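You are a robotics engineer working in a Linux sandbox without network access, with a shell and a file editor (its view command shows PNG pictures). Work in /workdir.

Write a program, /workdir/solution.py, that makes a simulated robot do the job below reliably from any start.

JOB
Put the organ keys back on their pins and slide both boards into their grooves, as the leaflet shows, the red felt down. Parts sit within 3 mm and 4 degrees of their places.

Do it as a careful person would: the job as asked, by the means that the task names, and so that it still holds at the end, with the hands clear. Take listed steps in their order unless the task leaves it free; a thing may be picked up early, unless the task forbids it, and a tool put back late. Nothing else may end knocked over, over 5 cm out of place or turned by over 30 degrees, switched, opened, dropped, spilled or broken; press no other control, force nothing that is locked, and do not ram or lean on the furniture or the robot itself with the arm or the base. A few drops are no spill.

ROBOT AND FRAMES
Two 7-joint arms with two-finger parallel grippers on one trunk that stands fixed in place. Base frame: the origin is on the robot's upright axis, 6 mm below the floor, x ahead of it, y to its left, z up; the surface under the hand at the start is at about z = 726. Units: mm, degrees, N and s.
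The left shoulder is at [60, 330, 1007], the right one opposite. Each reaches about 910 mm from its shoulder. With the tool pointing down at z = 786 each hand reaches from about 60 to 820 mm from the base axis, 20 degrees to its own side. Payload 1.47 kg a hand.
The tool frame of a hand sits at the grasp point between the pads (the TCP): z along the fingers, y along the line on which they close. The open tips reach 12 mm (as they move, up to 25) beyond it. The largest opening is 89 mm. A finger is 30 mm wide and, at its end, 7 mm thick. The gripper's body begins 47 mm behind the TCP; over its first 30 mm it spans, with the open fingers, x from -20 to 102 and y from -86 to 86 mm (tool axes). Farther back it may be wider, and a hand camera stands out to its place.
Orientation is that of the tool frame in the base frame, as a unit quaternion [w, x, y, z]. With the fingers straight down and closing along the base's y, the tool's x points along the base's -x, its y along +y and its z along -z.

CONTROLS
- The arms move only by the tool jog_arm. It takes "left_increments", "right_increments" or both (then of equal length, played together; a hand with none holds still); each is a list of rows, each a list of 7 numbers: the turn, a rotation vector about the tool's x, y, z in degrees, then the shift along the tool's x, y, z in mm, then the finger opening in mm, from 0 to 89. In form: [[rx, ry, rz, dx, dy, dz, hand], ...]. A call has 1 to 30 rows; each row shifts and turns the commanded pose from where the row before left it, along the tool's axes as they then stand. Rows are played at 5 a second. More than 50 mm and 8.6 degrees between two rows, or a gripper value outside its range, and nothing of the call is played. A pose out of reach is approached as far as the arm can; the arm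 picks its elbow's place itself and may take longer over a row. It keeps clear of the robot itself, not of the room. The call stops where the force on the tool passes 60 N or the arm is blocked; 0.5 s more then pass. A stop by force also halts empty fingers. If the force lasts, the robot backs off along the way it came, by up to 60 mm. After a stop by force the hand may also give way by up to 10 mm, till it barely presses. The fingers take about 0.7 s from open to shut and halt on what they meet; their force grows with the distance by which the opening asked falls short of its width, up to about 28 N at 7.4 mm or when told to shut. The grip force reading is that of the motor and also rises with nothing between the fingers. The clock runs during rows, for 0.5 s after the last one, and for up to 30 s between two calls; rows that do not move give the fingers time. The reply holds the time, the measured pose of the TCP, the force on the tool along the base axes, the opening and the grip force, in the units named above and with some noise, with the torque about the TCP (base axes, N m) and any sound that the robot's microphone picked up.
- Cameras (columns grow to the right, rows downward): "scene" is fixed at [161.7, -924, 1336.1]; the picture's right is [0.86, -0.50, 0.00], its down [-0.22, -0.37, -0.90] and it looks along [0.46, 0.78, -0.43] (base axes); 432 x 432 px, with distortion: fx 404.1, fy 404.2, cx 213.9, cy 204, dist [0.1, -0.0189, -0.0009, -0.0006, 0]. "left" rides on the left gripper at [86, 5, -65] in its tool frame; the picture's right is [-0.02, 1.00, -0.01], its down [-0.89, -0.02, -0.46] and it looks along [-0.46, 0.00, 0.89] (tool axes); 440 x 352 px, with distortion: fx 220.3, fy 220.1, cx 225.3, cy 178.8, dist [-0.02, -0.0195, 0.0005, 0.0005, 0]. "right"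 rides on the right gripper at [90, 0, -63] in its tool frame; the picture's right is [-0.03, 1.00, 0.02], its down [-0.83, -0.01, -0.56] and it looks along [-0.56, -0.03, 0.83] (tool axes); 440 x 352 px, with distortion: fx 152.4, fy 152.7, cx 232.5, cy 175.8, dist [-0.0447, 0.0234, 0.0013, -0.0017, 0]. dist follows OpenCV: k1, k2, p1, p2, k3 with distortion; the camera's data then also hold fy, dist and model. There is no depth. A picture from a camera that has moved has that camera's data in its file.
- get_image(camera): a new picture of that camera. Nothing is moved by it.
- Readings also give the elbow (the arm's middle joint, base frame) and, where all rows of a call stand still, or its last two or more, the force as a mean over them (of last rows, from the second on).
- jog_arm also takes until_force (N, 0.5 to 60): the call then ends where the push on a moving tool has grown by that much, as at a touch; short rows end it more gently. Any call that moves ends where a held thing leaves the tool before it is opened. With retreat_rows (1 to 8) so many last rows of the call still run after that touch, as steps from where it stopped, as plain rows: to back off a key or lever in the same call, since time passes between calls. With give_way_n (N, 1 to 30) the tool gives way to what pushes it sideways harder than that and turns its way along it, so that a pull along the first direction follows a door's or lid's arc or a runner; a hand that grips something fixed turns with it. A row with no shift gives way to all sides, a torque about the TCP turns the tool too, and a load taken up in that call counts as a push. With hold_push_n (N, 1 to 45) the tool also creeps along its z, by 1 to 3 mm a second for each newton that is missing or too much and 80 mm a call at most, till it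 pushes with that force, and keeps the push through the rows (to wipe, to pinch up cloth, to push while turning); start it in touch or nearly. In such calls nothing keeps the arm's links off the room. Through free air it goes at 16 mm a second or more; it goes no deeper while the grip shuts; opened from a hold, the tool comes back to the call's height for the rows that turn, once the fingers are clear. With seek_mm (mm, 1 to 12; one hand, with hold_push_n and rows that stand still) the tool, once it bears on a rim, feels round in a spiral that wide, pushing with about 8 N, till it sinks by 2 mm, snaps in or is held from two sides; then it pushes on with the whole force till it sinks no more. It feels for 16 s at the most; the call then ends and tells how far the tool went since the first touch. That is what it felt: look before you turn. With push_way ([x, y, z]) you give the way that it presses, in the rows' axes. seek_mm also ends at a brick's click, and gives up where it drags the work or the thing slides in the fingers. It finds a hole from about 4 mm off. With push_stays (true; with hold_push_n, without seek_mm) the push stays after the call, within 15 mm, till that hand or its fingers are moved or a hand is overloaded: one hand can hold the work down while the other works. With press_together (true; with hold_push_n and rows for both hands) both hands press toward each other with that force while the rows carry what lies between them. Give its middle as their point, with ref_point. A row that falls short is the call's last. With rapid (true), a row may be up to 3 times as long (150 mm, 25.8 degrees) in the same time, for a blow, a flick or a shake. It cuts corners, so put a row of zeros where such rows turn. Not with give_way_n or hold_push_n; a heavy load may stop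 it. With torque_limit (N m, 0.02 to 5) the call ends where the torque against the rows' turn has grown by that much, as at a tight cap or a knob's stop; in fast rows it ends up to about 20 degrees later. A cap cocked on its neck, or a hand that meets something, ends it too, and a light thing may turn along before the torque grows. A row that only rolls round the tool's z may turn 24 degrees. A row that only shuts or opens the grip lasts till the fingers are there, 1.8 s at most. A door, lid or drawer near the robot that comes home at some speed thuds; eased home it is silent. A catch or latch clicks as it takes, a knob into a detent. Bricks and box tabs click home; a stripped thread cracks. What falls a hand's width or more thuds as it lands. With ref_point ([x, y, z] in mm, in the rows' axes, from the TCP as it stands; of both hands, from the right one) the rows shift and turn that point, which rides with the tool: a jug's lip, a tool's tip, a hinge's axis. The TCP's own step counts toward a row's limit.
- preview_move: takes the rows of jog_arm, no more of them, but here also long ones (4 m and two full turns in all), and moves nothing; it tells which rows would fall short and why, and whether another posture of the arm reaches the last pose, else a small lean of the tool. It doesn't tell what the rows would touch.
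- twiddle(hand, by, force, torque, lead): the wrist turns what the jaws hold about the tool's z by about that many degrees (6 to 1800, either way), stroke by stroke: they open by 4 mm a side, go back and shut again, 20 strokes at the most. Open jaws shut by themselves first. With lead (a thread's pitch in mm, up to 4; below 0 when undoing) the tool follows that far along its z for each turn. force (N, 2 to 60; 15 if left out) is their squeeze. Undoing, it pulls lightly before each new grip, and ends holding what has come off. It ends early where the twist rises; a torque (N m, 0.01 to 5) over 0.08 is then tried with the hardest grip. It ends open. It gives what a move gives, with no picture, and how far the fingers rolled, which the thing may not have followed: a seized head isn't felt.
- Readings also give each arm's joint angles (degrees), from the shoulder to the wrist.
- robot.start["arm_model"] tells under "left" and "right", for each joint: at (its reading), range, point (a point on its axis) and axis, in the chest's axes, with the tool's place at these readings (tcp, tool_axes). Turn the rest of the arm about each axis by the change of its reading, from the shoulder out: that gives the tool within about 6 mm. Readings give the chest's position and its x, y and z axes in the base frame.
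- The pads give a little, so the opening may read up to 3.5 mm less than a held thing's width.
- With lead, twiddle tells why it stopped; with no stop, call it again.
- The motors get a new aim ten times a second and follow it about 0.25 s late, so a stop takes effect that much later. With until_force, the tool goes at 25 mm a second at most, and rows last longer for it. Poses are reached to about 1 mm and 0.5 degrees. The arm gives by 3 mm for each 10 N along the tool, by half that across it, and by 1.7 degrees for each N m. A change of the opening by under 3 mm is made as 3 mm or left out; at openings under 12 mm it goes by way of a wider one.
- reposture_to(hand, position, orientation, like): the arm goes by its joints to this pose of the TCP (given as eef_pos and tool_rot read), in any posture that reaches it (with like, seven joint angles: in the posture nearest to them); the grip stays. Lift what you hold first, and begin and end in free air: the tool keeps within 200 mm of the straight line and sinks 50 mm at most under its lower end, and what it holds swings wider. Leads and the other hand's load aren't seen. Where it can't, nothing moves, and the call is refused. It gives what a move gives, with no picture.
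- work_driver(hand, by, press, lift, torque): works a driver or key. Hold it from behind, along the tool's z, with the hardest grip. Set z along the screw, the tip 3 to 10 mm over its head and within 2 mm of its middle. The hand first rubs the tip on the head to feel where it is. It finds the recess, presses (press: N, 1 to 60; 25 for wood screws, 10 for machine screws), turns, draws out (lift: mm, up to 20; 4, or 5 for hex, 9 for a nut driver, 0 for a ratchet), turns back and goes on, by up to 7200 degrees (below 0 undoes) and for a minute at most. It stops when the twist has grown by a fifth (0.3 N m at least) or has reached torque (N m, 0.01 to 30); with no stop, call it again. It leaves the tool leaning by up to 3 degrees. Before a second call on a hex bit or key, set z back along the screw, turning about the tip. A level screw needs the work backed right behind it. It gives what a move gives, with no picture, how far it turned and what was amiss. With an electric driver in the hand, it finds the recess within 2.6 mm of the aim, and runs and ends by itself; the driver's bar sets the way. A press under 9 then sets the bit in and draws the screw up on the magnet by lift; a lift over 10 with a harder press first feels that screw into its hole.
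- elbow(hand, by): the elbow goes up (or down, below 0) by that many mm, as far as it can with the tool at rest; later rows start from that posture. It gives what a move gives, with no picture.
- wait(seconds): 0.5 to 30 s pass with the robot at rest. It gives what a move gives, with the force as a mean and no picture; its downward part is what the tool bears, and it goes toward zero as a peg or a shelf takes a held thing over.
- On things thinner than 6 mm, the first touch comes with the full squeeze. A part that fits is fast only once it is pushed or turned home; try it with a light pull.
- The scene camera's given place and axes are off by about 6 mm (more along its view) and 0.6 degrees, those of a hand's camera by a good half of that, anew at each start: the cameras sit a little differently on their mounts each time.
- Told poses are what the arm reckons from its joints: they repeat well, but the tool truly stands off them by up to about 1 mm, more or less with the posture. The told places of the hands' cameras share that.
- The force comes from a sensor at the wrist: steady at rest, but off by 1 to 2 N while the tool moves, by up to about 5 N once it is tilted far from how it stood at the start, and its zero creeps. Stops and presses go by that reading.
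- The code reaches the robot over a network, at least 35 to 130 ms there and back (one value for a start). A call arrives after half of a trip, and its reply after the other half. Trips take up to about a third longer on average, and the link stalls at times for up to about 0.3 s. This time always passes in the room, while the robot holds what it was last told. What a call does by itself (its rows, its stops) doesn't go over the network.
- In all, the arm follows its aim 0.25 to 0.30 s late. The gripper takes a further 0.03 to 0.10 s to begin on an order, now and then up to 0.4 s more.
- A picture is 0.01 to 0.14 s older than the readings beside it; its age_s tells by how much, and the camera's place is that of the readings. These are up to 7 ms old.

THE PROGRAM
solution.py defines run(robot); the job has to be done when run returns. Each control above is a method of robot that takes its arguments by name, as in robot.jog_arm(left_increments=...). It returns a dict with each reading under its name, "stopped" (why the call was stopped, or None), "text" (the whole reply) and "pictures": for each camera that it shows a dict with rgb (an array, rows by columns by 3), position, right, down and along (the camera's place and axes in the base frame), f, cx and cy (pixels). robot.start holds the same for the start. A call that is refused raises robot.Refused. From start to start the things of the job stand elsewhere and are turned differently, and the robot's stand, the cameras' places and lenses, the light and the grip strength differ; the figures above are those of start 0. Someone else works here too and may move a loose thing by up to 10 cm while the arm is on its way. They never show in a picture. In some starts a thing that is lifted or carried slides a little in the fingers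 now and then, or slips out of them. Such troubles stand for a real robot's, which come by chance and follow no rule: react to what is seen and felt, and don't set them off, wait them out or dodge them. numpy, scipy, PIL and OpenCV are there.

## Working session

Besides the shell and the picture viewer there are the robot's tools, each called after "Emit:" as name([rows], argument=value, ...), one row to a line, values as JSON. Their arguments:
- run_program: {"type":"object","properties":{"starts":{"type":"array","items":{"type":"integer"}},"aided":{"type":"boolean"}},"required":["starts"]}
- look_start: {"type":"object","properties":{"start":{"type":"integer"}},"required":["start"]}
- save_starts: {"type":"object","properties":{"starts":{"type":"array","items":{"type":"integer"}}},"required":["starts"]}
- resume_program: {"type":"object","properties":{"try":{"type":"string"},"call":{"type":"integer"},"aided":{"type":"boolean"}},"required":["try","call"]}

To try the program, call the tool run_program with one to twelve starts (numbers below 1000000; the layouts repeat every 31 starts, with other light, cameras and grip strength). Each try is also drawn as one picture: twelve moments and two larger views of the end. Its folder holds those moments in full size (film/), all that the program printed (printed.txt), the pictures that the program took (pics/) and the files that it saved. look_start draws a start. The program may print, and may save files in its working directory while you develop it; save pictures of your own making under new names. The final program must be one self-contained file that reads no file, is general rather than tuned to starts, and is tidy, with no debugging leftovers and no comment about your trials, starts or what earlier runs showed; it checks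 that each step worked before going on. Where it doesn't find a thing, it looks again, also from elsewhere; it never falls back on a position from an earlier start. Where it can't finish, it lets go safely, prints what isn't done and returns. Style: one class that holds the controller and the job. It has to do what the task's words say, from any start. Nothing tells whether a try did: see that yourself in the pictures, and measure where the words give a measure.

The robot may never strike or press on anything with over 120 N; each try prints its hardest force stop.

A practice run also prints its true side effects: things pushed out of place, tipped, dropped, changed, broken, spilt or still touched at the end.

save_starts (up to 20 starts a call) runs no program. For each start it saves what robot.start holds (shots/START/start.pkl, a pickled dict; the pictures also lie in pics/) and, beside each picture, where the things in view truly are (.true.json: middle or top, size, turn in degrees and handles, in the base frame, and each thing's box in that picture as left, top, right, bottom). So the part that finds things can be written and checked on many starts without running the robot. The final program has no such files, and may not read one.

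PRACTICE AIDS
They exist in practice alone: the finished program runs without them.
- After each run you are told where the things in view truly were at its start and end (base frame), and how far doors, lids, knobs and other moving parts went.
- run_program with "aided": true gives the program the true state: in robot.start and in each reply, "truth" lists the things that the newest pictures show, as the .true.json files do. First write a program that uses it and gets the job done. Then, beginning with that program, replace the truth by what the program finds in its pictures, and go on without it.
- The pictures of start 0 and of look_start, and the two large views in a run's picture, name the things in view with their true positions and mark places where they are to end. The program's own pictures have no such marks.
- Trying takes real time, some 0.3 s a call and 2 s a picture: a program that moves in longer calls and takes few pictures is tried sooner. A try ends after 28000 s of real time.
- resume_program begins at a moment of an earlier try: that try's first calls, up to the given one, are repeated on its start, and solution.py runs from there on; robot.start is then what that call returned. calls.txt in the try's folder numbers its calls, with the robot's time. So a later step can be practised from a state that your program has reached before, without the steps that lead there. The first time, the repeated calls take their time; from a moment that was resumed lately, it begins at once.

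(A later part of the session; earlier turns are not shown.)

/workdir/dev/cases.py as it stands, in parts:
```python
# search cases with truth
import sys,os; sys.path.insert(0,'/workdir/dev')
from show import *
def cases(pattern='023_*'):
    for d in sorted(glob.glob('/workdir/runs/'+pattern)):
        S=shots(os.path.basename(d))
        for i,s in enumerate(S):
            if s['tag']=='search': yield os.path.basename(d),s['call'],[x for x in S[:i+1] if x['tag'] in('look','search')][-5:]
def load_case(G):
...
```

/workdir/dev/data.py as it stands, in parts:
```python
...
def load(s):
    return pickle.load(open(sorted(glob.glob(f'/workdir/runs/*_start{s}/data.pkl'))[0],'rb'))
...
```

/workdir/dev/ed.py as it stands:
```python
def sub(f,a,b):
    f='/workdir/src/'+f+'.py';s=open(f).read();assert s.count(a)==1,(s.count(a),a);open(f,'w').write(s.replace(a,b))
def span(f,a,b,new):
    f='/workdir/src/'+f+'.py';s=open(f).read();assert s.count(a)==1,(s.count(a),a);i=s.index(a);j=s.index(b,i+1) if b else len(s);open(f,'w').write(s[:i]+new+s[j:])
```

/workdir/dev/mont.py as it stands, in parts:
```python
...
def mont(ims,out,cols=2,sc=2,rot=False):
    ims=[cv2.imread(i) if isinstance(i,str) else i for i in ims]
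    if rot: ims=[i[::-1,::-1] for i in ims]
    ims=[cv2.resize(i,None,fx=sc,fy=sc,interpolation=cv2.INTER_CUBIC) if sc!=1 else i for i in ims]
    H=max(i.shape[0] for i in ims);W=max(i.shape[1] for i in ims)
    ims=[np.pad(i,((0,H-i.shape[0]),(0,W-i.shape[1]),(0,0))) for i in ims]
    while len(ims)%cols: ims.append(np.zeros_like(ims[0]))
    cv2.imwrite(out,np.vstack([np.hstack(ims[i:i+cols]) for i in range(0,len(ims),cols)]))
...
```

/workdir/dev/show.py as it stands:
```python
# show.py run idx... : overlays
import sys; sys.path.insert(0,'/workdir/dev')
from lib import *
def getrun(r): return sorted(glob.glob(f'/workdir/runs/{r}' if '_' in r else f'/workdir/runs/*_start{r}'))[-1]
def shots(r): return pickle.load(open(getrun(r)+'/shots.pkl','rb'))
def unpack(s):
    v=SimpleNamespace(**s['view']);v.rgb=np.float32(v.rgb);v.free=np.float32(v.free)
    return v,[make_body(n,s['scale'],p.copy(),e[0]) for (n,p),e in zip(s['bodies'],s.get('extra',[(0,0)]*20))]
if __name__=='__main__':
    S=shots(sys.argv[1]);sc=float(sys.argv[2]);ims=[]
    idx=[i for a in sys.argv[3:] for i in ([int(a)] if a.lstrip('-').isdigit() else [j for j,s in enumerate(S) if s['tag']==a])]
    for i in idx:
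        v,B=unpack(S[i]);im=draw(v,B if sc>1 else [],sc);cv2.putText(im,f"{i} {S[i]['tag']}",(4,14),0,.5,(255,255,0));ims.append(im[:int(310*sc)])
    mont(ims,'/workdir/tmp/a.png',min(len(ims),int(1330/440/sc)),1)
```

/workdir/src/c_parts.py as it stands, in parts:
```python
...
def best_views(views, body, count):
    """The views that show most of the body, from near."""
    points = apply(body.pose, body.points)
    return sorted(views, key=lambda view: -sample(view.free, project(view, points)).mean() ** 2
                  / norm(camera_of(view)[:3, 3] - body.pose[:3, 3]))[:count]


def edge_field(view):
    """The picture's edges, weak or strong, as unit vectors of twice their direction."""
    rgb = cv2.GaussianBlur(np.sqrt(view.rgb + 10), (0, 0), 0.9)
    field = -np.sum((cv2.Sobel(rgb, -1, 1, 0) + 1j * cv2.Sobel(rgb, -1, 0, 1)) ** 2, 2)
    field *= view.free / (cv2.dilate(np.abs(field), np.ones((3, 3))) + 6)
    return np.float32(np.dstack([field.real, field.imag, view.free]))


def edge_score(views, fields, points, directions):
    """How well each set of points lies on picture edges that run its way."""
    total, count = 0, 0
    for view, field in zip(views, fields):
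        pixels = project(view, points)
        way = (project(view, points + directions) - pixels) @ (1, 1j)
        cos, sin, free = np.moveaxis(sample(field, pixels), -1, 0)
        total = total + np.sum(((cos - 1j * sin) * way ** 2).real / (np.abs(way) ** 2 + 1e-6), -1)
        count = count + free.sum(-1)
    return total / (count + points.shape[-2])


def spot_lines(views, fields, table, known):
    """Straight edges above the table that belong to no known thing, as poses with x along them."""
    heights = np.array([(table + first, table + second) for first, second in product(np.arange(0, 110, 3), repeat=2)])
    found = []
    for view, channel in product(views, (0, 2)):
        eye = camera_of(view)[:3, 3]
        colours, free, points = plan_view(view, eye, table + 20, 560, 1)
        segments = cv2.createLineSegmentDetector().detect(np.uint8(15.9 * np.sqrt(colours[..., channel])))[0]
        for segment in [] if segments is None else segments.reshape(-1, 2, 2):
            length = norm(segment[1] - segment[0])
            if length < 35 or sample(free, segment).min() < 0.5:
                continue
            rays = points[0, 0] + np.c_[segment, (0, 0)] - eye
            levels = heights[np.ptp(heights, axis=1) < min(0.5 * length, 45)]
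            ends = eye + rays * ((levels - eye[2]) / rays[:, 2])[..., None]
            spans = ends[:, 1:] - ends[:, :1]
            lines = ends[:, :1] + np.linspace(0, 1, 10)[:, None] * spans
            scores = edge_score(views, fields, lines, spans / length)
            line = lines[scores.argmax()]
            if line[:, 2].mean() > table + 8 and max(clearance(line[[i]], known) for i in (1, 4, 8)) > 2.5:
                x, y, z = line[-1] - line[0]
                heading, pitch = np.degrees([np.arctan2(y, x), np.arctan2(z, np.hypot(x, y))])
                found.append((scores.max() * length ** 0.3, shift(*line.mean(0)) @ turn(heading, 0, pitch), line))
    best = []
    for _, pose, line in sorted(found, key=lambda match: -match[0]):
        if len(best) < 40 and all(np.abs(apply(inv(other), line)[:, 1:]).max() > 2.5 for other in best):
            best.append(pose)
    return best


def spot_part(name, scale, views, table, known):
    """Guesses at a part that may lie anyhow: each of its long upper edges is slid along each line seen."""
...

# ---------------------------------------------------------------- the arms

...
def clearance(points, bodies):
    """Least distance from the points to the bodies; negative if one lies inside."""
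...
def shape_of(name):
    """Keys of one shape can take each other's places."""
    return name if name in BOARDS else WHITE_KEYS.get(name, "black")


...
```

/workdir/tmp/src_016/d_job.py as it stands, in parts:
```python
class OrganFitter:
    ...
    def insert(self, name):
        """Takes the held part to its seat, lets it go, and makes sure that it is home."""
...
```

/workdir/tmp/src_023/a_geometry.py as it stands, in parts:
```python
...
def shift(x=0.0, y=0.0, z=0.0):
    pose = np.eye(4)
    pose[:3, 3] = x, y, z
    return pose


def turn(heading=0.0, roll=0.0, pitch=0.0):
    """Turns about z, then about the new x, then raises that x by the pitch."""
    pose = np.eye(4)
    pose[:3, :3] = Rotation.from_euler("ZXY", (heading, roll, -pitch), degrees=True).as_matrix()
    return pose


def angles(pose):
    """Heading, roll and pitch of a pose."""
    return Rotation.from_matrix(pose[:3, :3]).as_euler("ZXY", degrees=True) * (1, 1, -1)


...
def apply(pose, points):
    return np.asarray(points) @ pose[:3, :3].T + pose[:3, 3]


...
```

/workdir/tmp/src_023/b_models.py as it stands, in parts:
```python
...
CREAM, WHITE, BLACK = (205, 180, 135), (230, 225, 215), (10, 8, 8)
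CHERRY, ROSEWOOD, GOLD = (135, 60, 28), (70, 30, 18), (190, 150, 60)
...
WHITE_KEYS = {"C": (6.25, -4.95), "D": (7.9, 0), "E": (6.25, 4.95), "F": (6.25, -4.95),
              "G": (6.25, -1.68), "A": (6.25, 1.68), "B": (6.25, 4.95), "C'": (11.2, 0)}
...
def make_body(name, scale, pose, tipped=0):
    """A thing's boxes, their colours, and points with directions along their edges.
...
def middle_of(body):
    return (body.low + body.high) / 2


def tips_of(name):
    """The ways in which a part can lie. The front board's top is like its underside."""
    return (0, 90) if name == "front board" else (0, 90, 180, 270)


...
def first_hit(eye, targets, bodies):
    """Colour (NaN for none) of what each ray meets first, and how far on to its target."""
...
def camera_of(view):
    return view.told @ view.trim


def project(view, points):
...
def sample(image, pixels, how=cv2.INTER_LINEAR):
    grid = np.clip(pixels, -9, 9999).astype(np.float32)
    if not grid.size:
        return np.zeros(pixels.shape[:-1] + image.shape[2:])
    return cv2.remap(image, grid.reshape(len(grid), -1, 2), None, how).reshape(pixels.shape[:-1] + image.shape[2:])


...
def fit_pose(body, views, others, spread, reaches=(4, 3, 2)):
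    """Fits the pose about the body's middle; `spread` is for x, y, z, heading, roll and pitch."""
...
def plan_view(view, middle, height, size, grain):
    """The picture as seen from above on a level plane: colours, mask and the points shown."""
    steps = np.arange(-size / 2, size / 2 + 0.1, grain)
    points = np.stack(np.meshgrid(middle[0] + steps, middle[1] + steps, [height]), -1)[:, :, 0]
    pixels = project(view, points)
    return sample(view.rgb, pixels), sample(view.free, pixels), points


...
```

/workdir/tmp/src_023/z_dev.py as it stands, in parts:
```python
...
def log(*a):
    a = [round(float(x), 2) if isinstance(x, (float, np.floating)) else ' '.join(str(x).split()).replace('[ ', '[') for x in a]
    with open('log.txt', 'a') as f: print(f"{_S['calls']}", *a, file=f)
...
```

View /workdir/tmp/a.png

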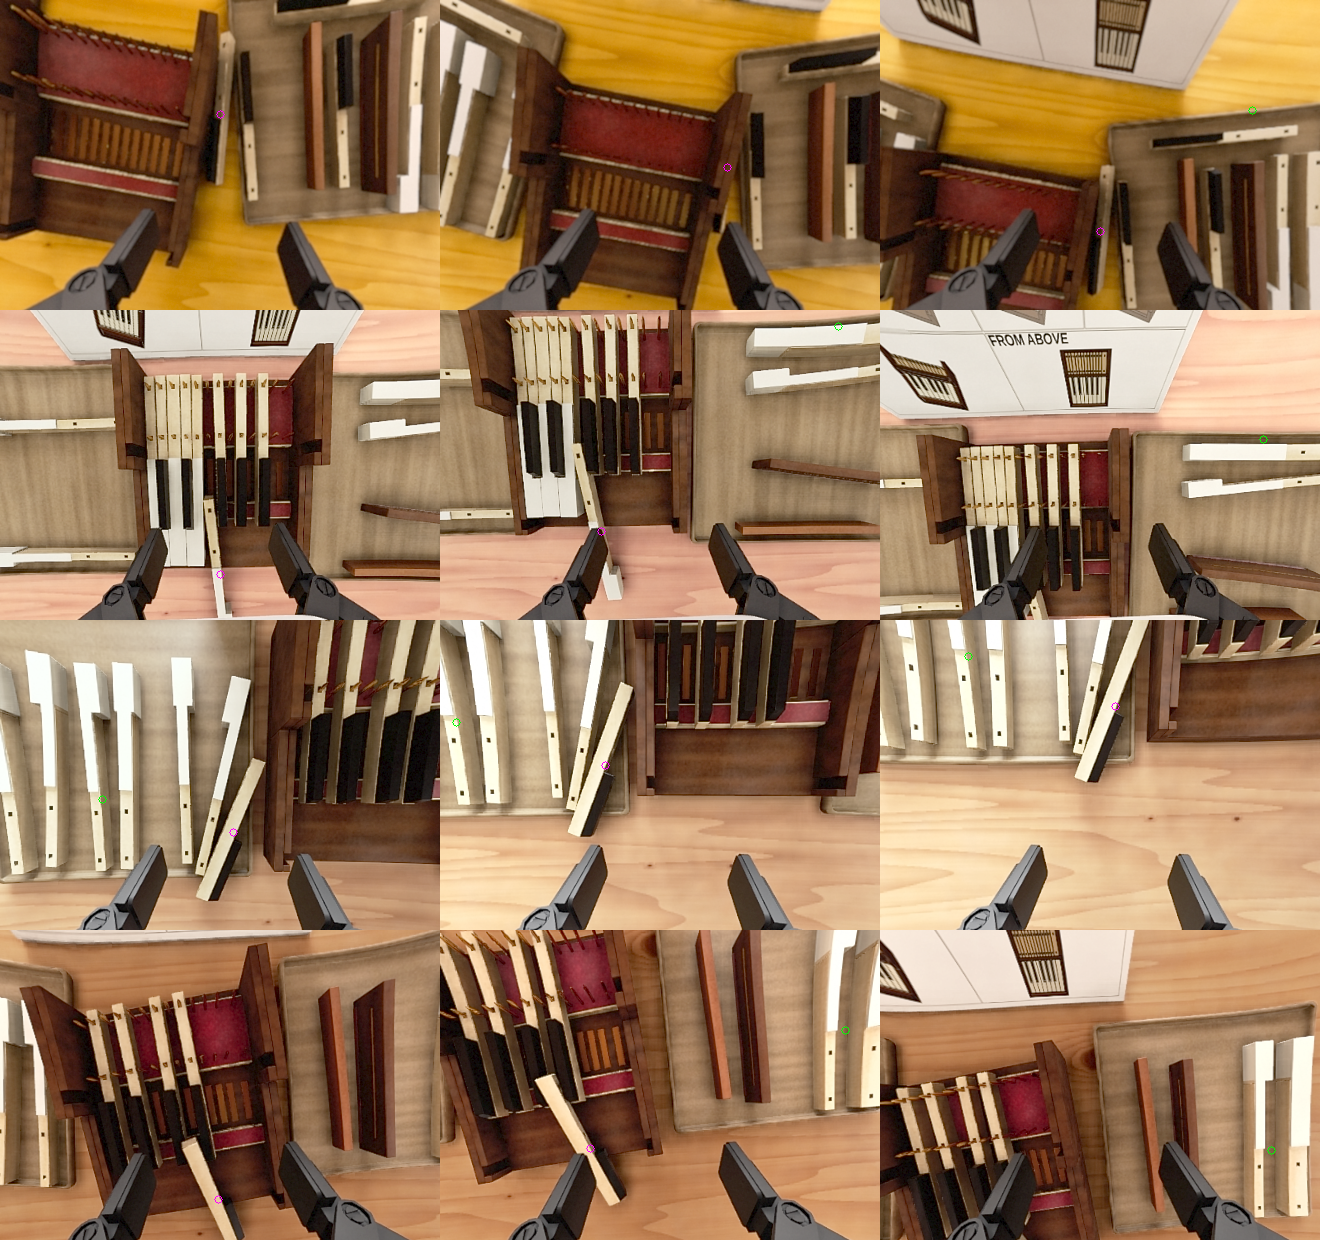

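```bash
cd /workdir && for x in 9:112 9:219 9:467 11:118 11:273 11:431; do s=${x%:*}; c=${x#*:}; echo "-- $x"; W=150 ./M 023_start$s $((c-2)) $c | grep " mv " | sed 's/ q \[[^]]*\]//'; done; grep -a -l "slipped" runs/0[012]*/log.txt
```

```text
-- 9:112
110 mv r [387 -14 754 -75 0 0] err [0 0 0 0 0 0] w 12 F[0 0 0]
111 mv r [387 -14 774 -75 0 0 ] err [0 0 0 0 0 0] w 12 F[0 0 0]
112 mv r [642 -12 844 10 0 -1] err [-202 -1 -45 -67 0 0] w 0 F[0 0 0] stopped in row 4 (right hand): the held thing left 
-- 9:219
217 mv l [388 -98 752 74 1 0] err [0 0 0 0 0 0] w 12 F[0 0 0]
218 mv l [388 -98 772 74 1 0] err [0 0 0 0 0 0] w 12 F[0 0 0]
219 mv l [642 -11 844 10 0 -1] err [-189 -65 0 47 1 1 ] w 0 F[0 0 0] stopped in row 6 (left hand): the held thing left the
-- 9:467
465 mv l [397 -133 747 75 2 0] err [0 0 -1 0 0 0 ] w 35 F[0 0 0]
466 mv l [397 -133 746 75 2 0] err [0 0 0 0 0 0] w 30 F[0 0 0]
467 mv l [397 -133 766 75 2 0] err [0 0 0 0 0 0] w 0 F[0 0 0] stopped in row 3 (left hand): the held thing left the tool; 
-- 11:118
116 mv r [814 -233 765 -83 11 0] err [0 0 0 0 0 0] w 17 F[0 0 0]
117 mv r [814 -233 765 -83 11 0] err [0 0 0 0 0 0] w 11 F[0 0 1]
118 mv r [814 -233 785 -83 11 0] err [0 0 0 0 0 0] w 0 F[0 0 0] stopped in row 3 (right hand): the held thing left the tool; th
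-- 11:273
271 mv l [388 4 751 74 0 0] err [0 0 0 0 0 0] w 12 F[0 0 0]
272 mv l [389 4 771 74 0 0] err [0 0 0 0 0 0] w 11 F[0 0 1]
273 mv l [638 88 839 -10 0 -1] err [-249 -82 -61 85 0 1 ] w 0 F[0 0 0] stopped in row 1 (left hand): the held thing left t
-- 11:431
429 mv l [389 6 753 75 0 0] err [0 0 0 0 0 0] w 12 F[0 0 0]
430 mv l [389 6 773 75 0 0] err [0 0 0 0 0 0] w 12 F[0 0 0]
431 mv l [627 22 839 -10 0 -1 ] err [-135 -9 -11 48 0 1] w 0 F[0 0 0] stopped in row 7 (left hand): the held thing left the
runs/011_start1/log.txt
runs/011_start2/log.txt
runs/016_start2/log.txt
runs/021_start0/log.txt
runs/023_start10/log.txt
runs/023_start11/log.txt
runs/023_start12/log.txt
runs/023_start13/log.txt
runs/023_start14/log.txt
runs/023_start15/log.txt
runs/023_start8/log.txt
runs/023_start9/log.txt
```

```bash
cd /workdir && cat > tmp/mk.py <<'EOF'
import sys; sys.path.insert(0,'/workdir/dev')
from cases import *
out={}
for r,c,G in cases(sys.argv[1]):
    out[r[:3]+'_'+r[9:],c]=G
pickle.dump(out,open(sys.argv[2],'wb'));print(len(out),sum(G[-1]['lost'][3]!='benched' for G in out.values()))
EOF
python3 tmp/mk.py '023_*' tmp/cases23.pkl
cat > tmp/g.py <<'EOF'
import sys; sys.path.insert(0,'/workdir/dev')
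from cases import *
A=pickle.load(open('tmp/cases23.pkl','rb'))
for key in [('023_11',83),('023_12',470),('023_15',379),('023_9',690)]:
    C=load_case(A[key]);t=np.array(C.truth['centre'])
    F=[edge_field(v) for v in C.V];t0=time.time()
    L=spot_lines(C.V,F,C.table,C.K)
    print(key,len(L),time.time()-t0)
    for i,l in enumerate(L):
        p=apply(inv(l),t)
        if norm(p[1:])<22 and abs(p[0])<130: print('  line',i,p,angles(l))
    G=spot_part(C.name,C.k,C.V,C.table,C.K)
    print('  guesses',[(i,g.tipped,round(norm(apply(g.pose,middle_of(g))-t))) for i,g in enumerate(G) if norm(apply(g.pose,middle_of(g))-t)<30],time.time()-t0)
EOF
python3 tmp/g.py; sed -i 's/min(0.5 \* length, 45)/min(0.5 * length, 85)/' src/c_parts.py; python3 tmp/g.py
```

```text
120 59
('023_11', 83) 40 3.772589921951294
  guesses [] 10.104904651641846
('023_12', 470) 40 4.612789869308472
  line 17 [-63.42 -13.94  -4.89] [ 4.9   0.   10.53]
  guesses [] 14.96385383605957
('023_15', 379) 40 2.9510419368743896
  line 0 [-11.81  -1.38  -5.5 ] [158.39   0.    -0.  ]
  line 1 [ -0.03 -15.65  -5.5 ] [-21.8   0.   -0. ]
  guesses [(0, 90, 2), (1, 90, 2), (2, 90, 1), (3, 270, 2), (4, 270, 2), (5, 270, 1)] 8.558073997497559
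('023_9', 690) 40 4.2963011264801025
  guesses [] 11.204366207122803
('023_11', 83) 40 4.027720928192139
  guesses [] 10.827682971954346
('023_12', 470) 40 5.053878545761108
  line 17 [-63.42 -13.94  -4.89] [ 4.9   0.   10.53]
  guesses [] 15.550323247909546
('023_15', 379) 40 3.135103225708008
  line 0 [-11.81  -1.38  -5.5 ] [158.39   0.    -0.  ]
  line 1 [ -0.03 -15.65  -5.5 ] [-21.8   0.   -0. ]
  guesses [(0, 90, 2), (1, 90, 2), (2, 90, 1), (3, 270, 2), (4, 270, 2), (5, 270, 1)] 8.811766862869263
('023_9', 690) 40 4.302516222000122
  guesses [] 11.277669906616211
```

```bash
cd /workdir && cat > tmp/g.py <<'EOF'
import sys; sys.path.insert(0,'/workdir/dev')
from cases import *
from collections import defaultdict
A=pickle.load(open('tmp/cases23.pkl','rb'))
names={CREAM:'cream',WHITE:'white',BLACK:'black',CHERRY:'cherry',ROSEWOOD:'rose'}
D=defaultdict(list)
for key,G in A.items():
    C=load_case(G)
    if not C.found: continue
    f=make_body(C.name,C.k,*C.found)
    if norm(apply(f.pose,middle_of(f))-C.truth['centre'])>3: continue
    pts=np.array([(x,y,0) for x in np.arange(f.low[0]+4,f.high[0]-4,6) for y in np.arange(f.low[1]+3,f.high[1]-2.9,1.5)])
    up=apply(f.pose,(0,0,1e5));P=apply(f.pose,pts);col,sh=first_hit(up,P,[f]);ok=np.isfinite(sh);P=(up+(P-up)*sh[:,None])[ok];col=col[ok]
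    for v in best_views(C.V,f,3):
        px=project(v,P);fr=sample(v.free,px)>.9;o=sample(v.rgb,px)
        for c,n in names.items():
            m=fr&np.all(np.abs(col-c)<0.03*np.array(c)+.5,1)
            if m.sum()>12: D[key[0],G[-1]['hand'][0],n].append(np.median(o[m],0))
for n in names.values():
    print(n)
    for k in sorted(D):
        if k[2]==n: a=np.array(D[k]);print('  ',k[0][4:],k[1],len(a),np.int32(np.median(a,0)),int(a.mean(1).min()),int(a.mean(1).max()),end=';')
    print()
EOF
python3 tmp/g.py
```

```text
cream
   10 l 21 [218 196 141] 158 219;   10 r 27 [231 209 160] 178 221;   11 l 18 [195 168 116] 147 176;   11 r 15 [191 152 100] 126 161;   12 l 9 [207 188 139] 163 200;   12 r 9 [212 182 154] 161 198;   13 l 27 [244 215 177] 196 228;   13 r 30 [236 200 179] 185 232;   14 l 9 [242 216 144] 185 222;   14 r 9 [199 163  96] 141 196;   15 l 27 [240 223 181] 184 243;   15 r 51 [196 156 134] 148 180;   9 l 24 [228 197 156] 175 213;   9 r 21 [242 198 141] 179 212;
white
   10 l 15 [235 230 210] 198 251;   10 r 3 [240 230 219] 217 246;   12 r 3 [232 214 213] 189 222;   13 r 18 [254 235 246] 219 253;   14 r 3 [220 207 165] 184 208;   15 r 30 [216 192 199] 184 220;
black
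   10 r 15 [19  7  2] 7 18;   11 l 18 [6 3 1] 3 9;   11 r 15 [8 3 1] 3 6;   12 l 3 [9 6 3] 3 8;   12 r 6 [8 3 3] 4 7;   13 l 15 [11  6  3] 5 9;   13 r 11 [8 4 4] 4 8;   14 l 3 [14  7  2] 5 8;   14 r 6 [7 3 1] 3 29;   15 l 15 [13  7  6] 6 24;   15 r 15 [6 3 2] 2 8;   9 l 24 [10  5  3] 4 13;   9 r 20 [8 3 2] 2 6;
cherry
   10 l 3 [142  71  29] 75 83;   10 r 12 [147  66  18] 71 84;
rose
```

```bash
cd /workdir && cat > tmp/ed1.py <<'EOF'
import sys; sys.path.insert(0,'/workdir/dev')
from ed import *
span('c_parts','def edge_score(','# ---------------------------------------------------------------- the arms','''def best_three(scores):
    """The mean over the three best views, since the others may be blocked."""
    return np.sort(scores, 0)[-3:].mean(0)


def edge_score(views, fields, points, directions):
    """How well each set of points lies on picture edges that run its way."""
    scores = []
    for view, field in zip(views, fields):
        pixels = project(view, points)
        way = (project(view, points + directions) - pixels) @ (1, 1j)
        scores.append(np.mean((sample(field, pixels) @ (1, -1j) * way ** 2).real / (np.abs(way) ** 2 + 1e-6), -1))
    return best_three(scores)


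def likeness(colours, expected):
    """From 1 for equal colours to 0; their brightness may differ more than their hue."""
    ratio = np.log((colours + 30) / (expected + 30))
    return np.exp(-(ratio.mean(-1) / 0.42) ** 4 - (ratio.std(-1) / 0.2) ** 2)


def colour_score(views, points, colours):
    """How well each set of points shows these colours."""
    return best_three([likeness(sample(view.rgb, pixels), colours).mean(-1) * sample(view.free, pixels).mean(-1)
                       for view in views for pixels in [project(view, points)]])


def top_of(body):
    """Points on the body's upper faces, in its own axes, and their colours."""
    grid = np.array(list(product(*(np.linspace(body.low[i] + 3, body.high[i] - 3, (12, 4)[i]) for i in (0, 1)), [0])))
    colours, share = first_hit(apply(body.pose, (0, 0, 1e5)), apply(body.pose, grid), [body])
    grid[:, 2] = 1e5 * (1 - share)
    return grid[share < 2], colours[share < 2]


def spot_lines(views, fields, palette, table, known):
    """Straight edges of these colours, above the table and of no known thing, as poses with x along them."""
    heights = np.array([(table + first, table + second) for first, second in product(np.arange(0, 115, 3), repeat=2)])
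    shares, found = np.linspace(0, 1, 10)[:, None], []
    for view, channel in product(views, (0, 2)):
        eye = camera_of(view)[:3, 3]
        colours, free, points = plan_view(view, eye, table + 20, 560, 1)
        segments = cv2.createLineSegmentDetector().detect(np.uint8(15.9 * np.sqrt(colours[..., channel])))[0]
        for start, end in [] if segments is None else segments.reshape(-1, 2, 2):
            length = norm(end - start)
            if length < 35 or sample(free, start + shares * (end - start)).mean() < 0.6:
                continue
            sides = sample(colours, start + shares * (end - start) + [[[3]], [[-3]]] * (end - start)[::-1] * (1, -1) / length)
            match = likeness(sides[:, :, None], palette).max(2).mean(1).max()
            if match < 0.2:
                continue
            rays = points[0, 0] + np.c_[[start, end], (0, 0)] - eye
            levels = heights[np.ptp(heights, axis=1) < 0.5 * length]
            ends = eye + rays * ((levels - eye[2]) / rays[:, 2])[..., None]
            spans = ends[:, 1:] - ends[:, :1]
            lines = ends[:, :1] + shares * spans
            scores = edge_score(views, fields, lines, spans / length)
            line = lines[scores.argmax()]
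            if line[:, 2].mean() > table + 8 and max(clearance(line[[i]], known) for i in (1, 4, 8)) > 2.5:
                x, y, z = line[-1] - line[0]
                heading, pitch = np.degrees([np.arctan2(y, x), np.arctan2(z, np.hypot(x, y))])
                found.append((scores.max() * (match * length) ** 0.3, shift(*line.mean(0)) @ turn(heading, 0, pitch), line))
    best = []
    for _, pose, line in sorted(found, key=lambda match: -match[0]):
        if len(best) < 40 and all(np.abs(apply(inv(other), line)[:, 1:]).max() > 2.5 for other in best):
            best.append(pose)
    return best


def spot_part(name, scale, views, table, known):
    """Guesses at a part that may lie anyhow: each of its long upper edges is slid along each line seen."""
    fields = [edge_field(view) for view in views]
    bodies = [make_body(name, scale, np.eye(4), tipped) for tipped in tips_of(name)]
    lines, found = spot_lines(views, fields, bodies[0].colours, table, known), []
    for body in bodies:
        inward = 0.1 * np.sign(middle_of(body) - body.points) * (1, 1, 0)
        upper = first_hit(np.array([0, 0, 1e5]), body.points + inward, [body])[1] > 1 - 2e-5
        points, directions, (top, colours) = body.points[upper][::2], body.directions[upper][::2], top_of(body)
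        edges = {(y, box[2, 1]) for box in body.boxes.round() if np.ptp(box[0]) > 40 for y in box[1]}
        for line, way, edge in product(lines, (0, 180), edges):
            pose, offsets = line @ turn(way), np.array([(x, *edge) for x in np.arange(body.low[0] + 15, body.high[0] - 15, 3)])
            scores = (edge_score(views, fields, apply(pose, points - offsets[:, None]), directions @ pose[:3, :3].T)
                      * np.sqrt(colour_score(views, apply(pose, top - offsets[:, None]), colours)))
            found.append((scores.max(), pose @ shift(*-offsets[scores.argmax()]), body))
    guesses = []
    for _, pose, body in sorted(found, key=lambda match: -match[0]):
        body.pose = pose
        if len(guesses) < 30 and has_room(body, table, known, 6):
            guesses.append(make_body(name, scale, pose, body.tipped))
    return guesses


def has_room(body, table, known, slack=3.5):
    """Whether the body could lie where it is. It may have nudged a loose part aside, but is not that part."""
    middles = body.boxes.mean(2)
    cores = apply(body.pose, [np.c_[body.boxes[:, 0] @ (share, 1 - share), middles[:, 1:]] for share in np.linspace(0, 1, 15)])
    points = np.vstack([apply(body.pose, body.points), *cores])
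    return (min(points[:, 2].min() - table, clearance(points, known[:1])) > -slack
            and np.mean([clearance(core, known[1:]) < -2 for core in cores]) < 0.6)


''')
sub('c_parts','return np.float32(np.dstack([field.real, field.imag, view.free]))','return np.float32(np.dstack([field.real, field.imag]))')
EOF
python3 tmp/ed1.py
cat > dev/evalf.py <<'EOF'
# evalf.py pkl [hard|all] : offline finder evaluation
import sys,os; os.environ['OMP_NUM_THREADS']='1';os.environ['OPENBLAS_NUM_THREADS']='1'; sys.path.insert(0,'/workdir/dev')
from cases import *
cv2.setNumThreads(1)
from multiprocessing import Pool
A=pickle.load(open(sys.argv[1],'rb'))
def one(key):
    C=load_case(A[key]);t=np.array(C.truth['centre']);t0=time.time()
    G=spot_part(C.name,C.k,C.V,C.table,C.K);t1=time.time();R=[]
    for i,g in enumerate(G):
        s=fit_pose(g,C.V,C.K,(3,3,3,2,10,2),(5,3,2,2));top,col=top_of(g)
        c=colour_score(C.V,apply(g.pose,top),col);e=norm(apply(g.pose,middle_of(g))-t)
        R.append((s*c**.5*has_room(g,C.table,C.K),s,c,e,i,g.tipped,angles(g.pose)[1]))
    R.sort(reverse=True)
    f=lambda L:'%.2f (s %.2f c %.2f e %.0f #%d t%d r%.0f)'%L[0] if L else '-'
    return f"{key[0]} {key[1]} {C.name} true {f([r for r in R if r[3]<4])} false {f([r for r in R if r[3]>25])} {'OK' if R and R[0][3]<4 else 'BAD'} {t1-t0:.0f}+{time.time()-t1:.0f}s"
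hard=[('023_11',83),('023_12',470),('023_15',379),('023_9',690)]
keys=hard if sys.argv[2]=='hard' else [k for k in A if A[k][-1]['lost'][3]!='benched'] if sys.argv[2]=='all' else eval(sys.argv[2])
with Pool(2) as p:
    for l in p.imap(one,keys): print(l,flush=True)
EOF
python3 dev/evalf.py tmp/cases23.pkl hard
```

```text
023_11 83 C# true - false 0.22 (s 0.33 c 0.46 e 248 #2 t90 r14) BAD 10+3s
023_12 470 C true - false 0.27 (s 0.32 c 0.70 e 356 #20 t90 r8) BAD 17+6s
023_15 379 G# true 0.60 (s 0.64 c 0.89 e 1 #5 t90 r-0) false - OK 10+3s
023_9 690 A# true 0.44 (s 0.66 c 0.43 e 0 #11 t90 r9) false 0.19 (s 0.26 c 0.56 e 260 #9 t180 r12) OK 11+4s
```

```bash
cd /workdir && cat > tmp/g.py <<'EOF'
import sys; sys.path.insert(0,'/workdir/dev')
from cases import *
A=pickle.load(open('tmp/cases23.pkl','rb'));ims=[]
for key in [('023_11',83),('023_12',470)]:
    C=load_case(A[key]);t=np.array(C.truth['centre'])
    F=[edge_field(v) for v in C.V];t0=time.time()
    L=spot_lines(C.V,F,make_body(C.name,1,np.eye(4)).colours,C.table,C.K)
    print(key,len(L),time.time()-t0)
    for i,l in enumerate(L):
        p=apply(inv(l),t)
        if norm(p[1:])<25 and abs(p[0])<130: print('  line',i,p,angles(l))
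    for v in C.V:
        c,fr,pts=plan_view(v,t,t[2],262,1);ims.append(np.uint8(255*(np.clip(c*(.5+.5*fr[...,None]),0,255)/255)**.6)[...,::-1].transpose(1,0,2)[::-1,::-1].copy())
mont(ims,'tmp/a.png',5,1)
EOF
python3 tmp/g.py
```

```text
('023_11', 83) 40 3.6652982234954834
  line 5 [-13.15  10.48 -11.33] [-4.2   0.    5.77]
  line 8 [ 20.09   0.89 -12.19] [-4.48  0.    7.15]
  line 11 [ 36.05   1.55 -16.69] [-4.88  0.   15.28]
  line 12 [ 51.36 -10.57  -2.71] [175.8    0.    -6.04]
  line 20 [-29.39  -8.78  14.4 ] [-6.57  0.   13.93]
  line 33 [-16.21 -10.73   3.44] [175.74   0.   -12.65]
('023_12', 470) 40 5.38369607925415
  line 19 [ 70.29  -1.91 -10.16] [-173.23    0.     -7.63]
  line 25 [-66.56 -11.67  -8.74] [6.42 0.   7.99]
  line 28 [-63.42 -13.94  -4.89] [ 4.9   0.   10.53]
  line 36 [97.52 -0.21 -8.07] [-174.26    0.     -9.4 ]
```

View /workdir/tmp/a.png

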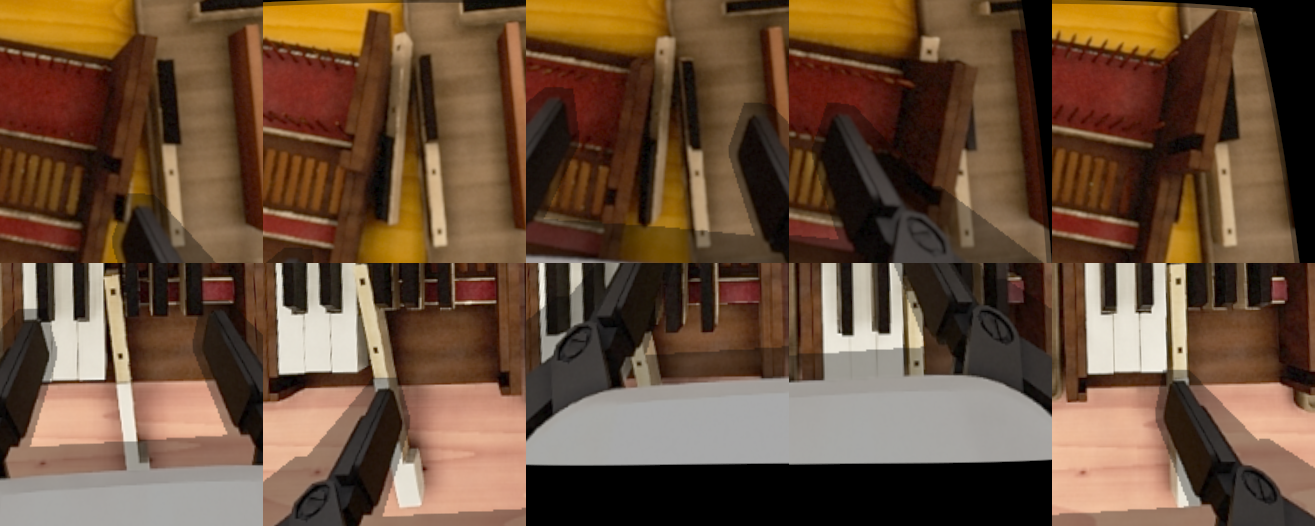

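```bash
cd /workdir && python3 dev/evalf.py tmp/cases23.pkl all > tmp/ev1.txt 2>&1; sort -k5,5 tmp/ev1.txt | head -14; echo; grep -o "false 0.* [OB]" tmp/ev1.txt | sort -r | head -6; grep -c OK tmp/ev1.txt; grep BAD tmp/ev1.txt; grep board tmp/ev1.txt
```

```text
023_11 109 C# true - false 0.46 (s 0.51 c 0.80 e 211 #20 t0 r1) BAD 8+3s
023_11 136 C# true - false 0.49 (s 0.56 c 0.79 e 212 #2 t0 r0) BAD 9+3s
023_11 83 C# true - false 0.22 (s 0.33 c 0.46 e 248 #2 t90 r14) BAD 10+3s
023_12 470 C true - false 0.27 (s 0.32 c 0.70 e 356 #20 t90 r8) BAD 17+6s
023_12 494 C true - false 0.22 (s 0.27 c 0.71 e 434 #13 t90 r21) BAD 13+3s
023_12 517 C true - false 0.21 (s 0.25 c 0.68 e 469 #27 t90 r1) BAD 13+3s
023_12 540 C true - false 0.26 (s 0.31 c 0.70 e 462 #0 t90 r-16) BAD 14+3s
023_12 563 C true - false 0.24 (s 0.28 c 0.71 e 461 #22 t90 r16) BAD 14+3s
023_12 586 C true - false 0.21 (s 0.26 c 0.67 e 461 #18 t90 r13) BAD 14+3s
023_12 611 C true - false 0.21 (s 0.25 c 0.71 e 467 #3 t90 r-3) BAD 14+3s
023_8 98 F# true - false 0.34 (s 0.38 c 0.79 e 275 #1 t180 r11) BAD 10+3s
023_9 714 A# true - false 0.24 (s 0.29 c 0.73 e 412 #0 t180 r0) BAD 8+3s
023_9 744 A# true - false 0.30 (s 0.34 c 0.78 e 356 #0 t180 r11) BAD 11+3s
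023_10 206 F# true 0.40 (s 0.48 c 0.69 e 1 #5 t90 r5) false 0.16 (s 0.23 c 0.52 e 233 #26 t180 r2) OK 9+4s

false 0.52 (s 0.63 c 0.68 e 106 #8 t0 r1) O
false 0.49 (s 0.56 c 0.79 e 212 #2 t0 r0) B
false 0.46 (s 0.51 c 0.80 e 211 #20 t0 r1) B
false 0.45 (s 0.55 c 0.67 e 53 #24 t0 r0) O
false 0.34 (s 0.45 c 0.57 e 29 #29 t270 r-2) O
false 0.34 (s 0.38 c 0.79 e 275 #1 t180 r11) B
46
023_11 83 C# true - false 0.22 (s 0.33 c 0.46 e 248 #2 t90 r14) BAD 10+3s
023_11 109 C# true - false 0.46 (s 0.51 c 0.80 e 211 #20 t0 r1) BAD 8+3s
023_11 136 C# true - false 0.49 (s 0.56 c 0.79 e 212 #2 t0 r0) BAD 9+3s
023_12 470 C true - false 0.27 (s 0.32 c 0.70 e 356 #20 t90 r8) BAD 17+6s
023_12 494 C true - false 0.22 (s 0.27 c 0.71 e 434 #13 t90 r21) BAD 13+3s
023_12 517 C true - false 0.21 (s 0.25 c 0.68 e 469 #27 t90 r1) BAD 13+3s
023_12 540 C true - false 0.26 (s 0.31 c 0.70 e 462 #0 t90 r-16) BAD 14+3s
023_12 563 C true - false 0.24 (s 0.28 c 0.71 e 461 #22 t90 r16) BAD 14+3s
023_12 586 C true - false 0.21 (s 0.26 c 0.67 e 461 #18 t90 r13) BAD 14+3s
023_12 611 C true - false 0.21 (s 0.25 c 0.71 e 467 #3 t90 r-3) BAD 14+3s
023_8 98 F# true - false 0.34 (s 0.38 c 0.79 e 275 #1 t180 r11) BAD 10+3s
023_9 714 A# true - false 0.24 (s 0.29 c 0.73 e 412 #0 t180 r0) BAD 8+3s
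023_9 744 A# true - false 0.30 (s 0.34 c 0.78 e 356 #0 t180 r11) BAD 11+3s
023_10 901 front board true 0.49 (s 0.60 c 0.66 e 1 #2 t90 r-0) false 0.21 (s 0.31 c 0.47 e 56 #25 t90 r1) OK 3+2s
023_10 926 front board true 0.53 (s 0.67 c 0.64 e 1 #10 t90 r-2) false 0.21 (s 0.32 c 0.43 e 57 #25 t90 r-2) OK 3+2s
023_10 951 front board true 0.54 (s 0.67 c 0.65 e 1 #5 t90 r1) false 0.21 (s 0.32 c 0.44 e 67 #26 t90 r3) OK 3+2s
```

```bash
cd /workdir && cat > tmp/g.py <<'EOF'
import sys; sys.path.insert(0,'/workdir/dev')
from cases import *
A=pickle.load(open('tmp/cases23.pkl','rb'))
for key,G in A.items():
    if G[-1]['lost'][0] not in WHITE_KEYS: continue
    C=load_case(G)
    if not C.found: continue
    f=make_body(C.name,C.k,*C.found)
    if norm(apply(f.pose,middle_of(f))-C.truth['centre'])>3: continue
    R={}
    for n in "C","D","E","G","A","C'":
        g=make_body(n,C.k,f.pose,f.tipped);s=fit_pose(g,C.V,C.K,(3,3,3,2,10,2),(5,3,2,2));top,col=top_of(g)
        R[shape_of(n)]=s*colour_score(C.V,apply(g.pose,top),col)**.5
    t=R.pop(shape_of(C.name))
    print(f"{C.name}/{f.tipped}:{t:.2f}{t-max(R.values()):+.2f}",end=' ')
EOF
python3 tmp/g.py; grep -E "false 0.(52|45)" tmp/ev1.txt
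```

```text
F/180:0.52+0.10 F/180:0.50+0.09 F/270:0.37+0.02 F/0:0.66+0.18 A/0:0.53+0.11 A/0:0.66+0.14 B/270:0.42+0.02 B/270:0.41+0.02 B/0:0.67+0.19 B/0:0.65+0.17 C'/0:0.61+0.23 E/90:0.62+0.07 E/90:0.63+0.06 E/0:0.73+0.20 F/270:0.50+0.08 F/270:0.51+0.06 F/0:0.74+0.21 D/90:0.54+0.05 D/90:0.53+0.04 D/0:0.71+0.18 B/0:0.71+0.10 B/0:0.75+0.22 C'/0:0.66+0.21 C'/0:0.73+0.21 D/90:0.52+0.08 D/90:0.48+0.04 D/0:0.67+0.18 F/0:0.75+0.19 F/0:0.74+0.18 D/270:0.49+0.04 D/270:0.53+0.03 D/90:0.56+0.06 D/90:0.61+0.05 D/0:0.74+0.18 E/0:0.67+0.13 E/0:0.77+0.19 E/0:0.74+0.22 B/270:0.49+0.06 B/270:0.57+0.04 B/0:0.76+0.19 B/0:0.75+0.20 C'/0:0.79+0.25 C'/0:0.75+0.24 023_13 921 C' true 0.66 (s 0.77 c 0.73 e 1 #2 t0 r-1) false 0.52 (s 0.63 c 0.68 e 106 #8 t0 r1) OK 11+2s
023_15 1129 C' true 0.79 (s 0.81 c 0.94 e 2 #6 t0 r-1) false 0.45 (s 0.55 c 0.67 e 53 #24 t0 r0) OK 10+2s
```

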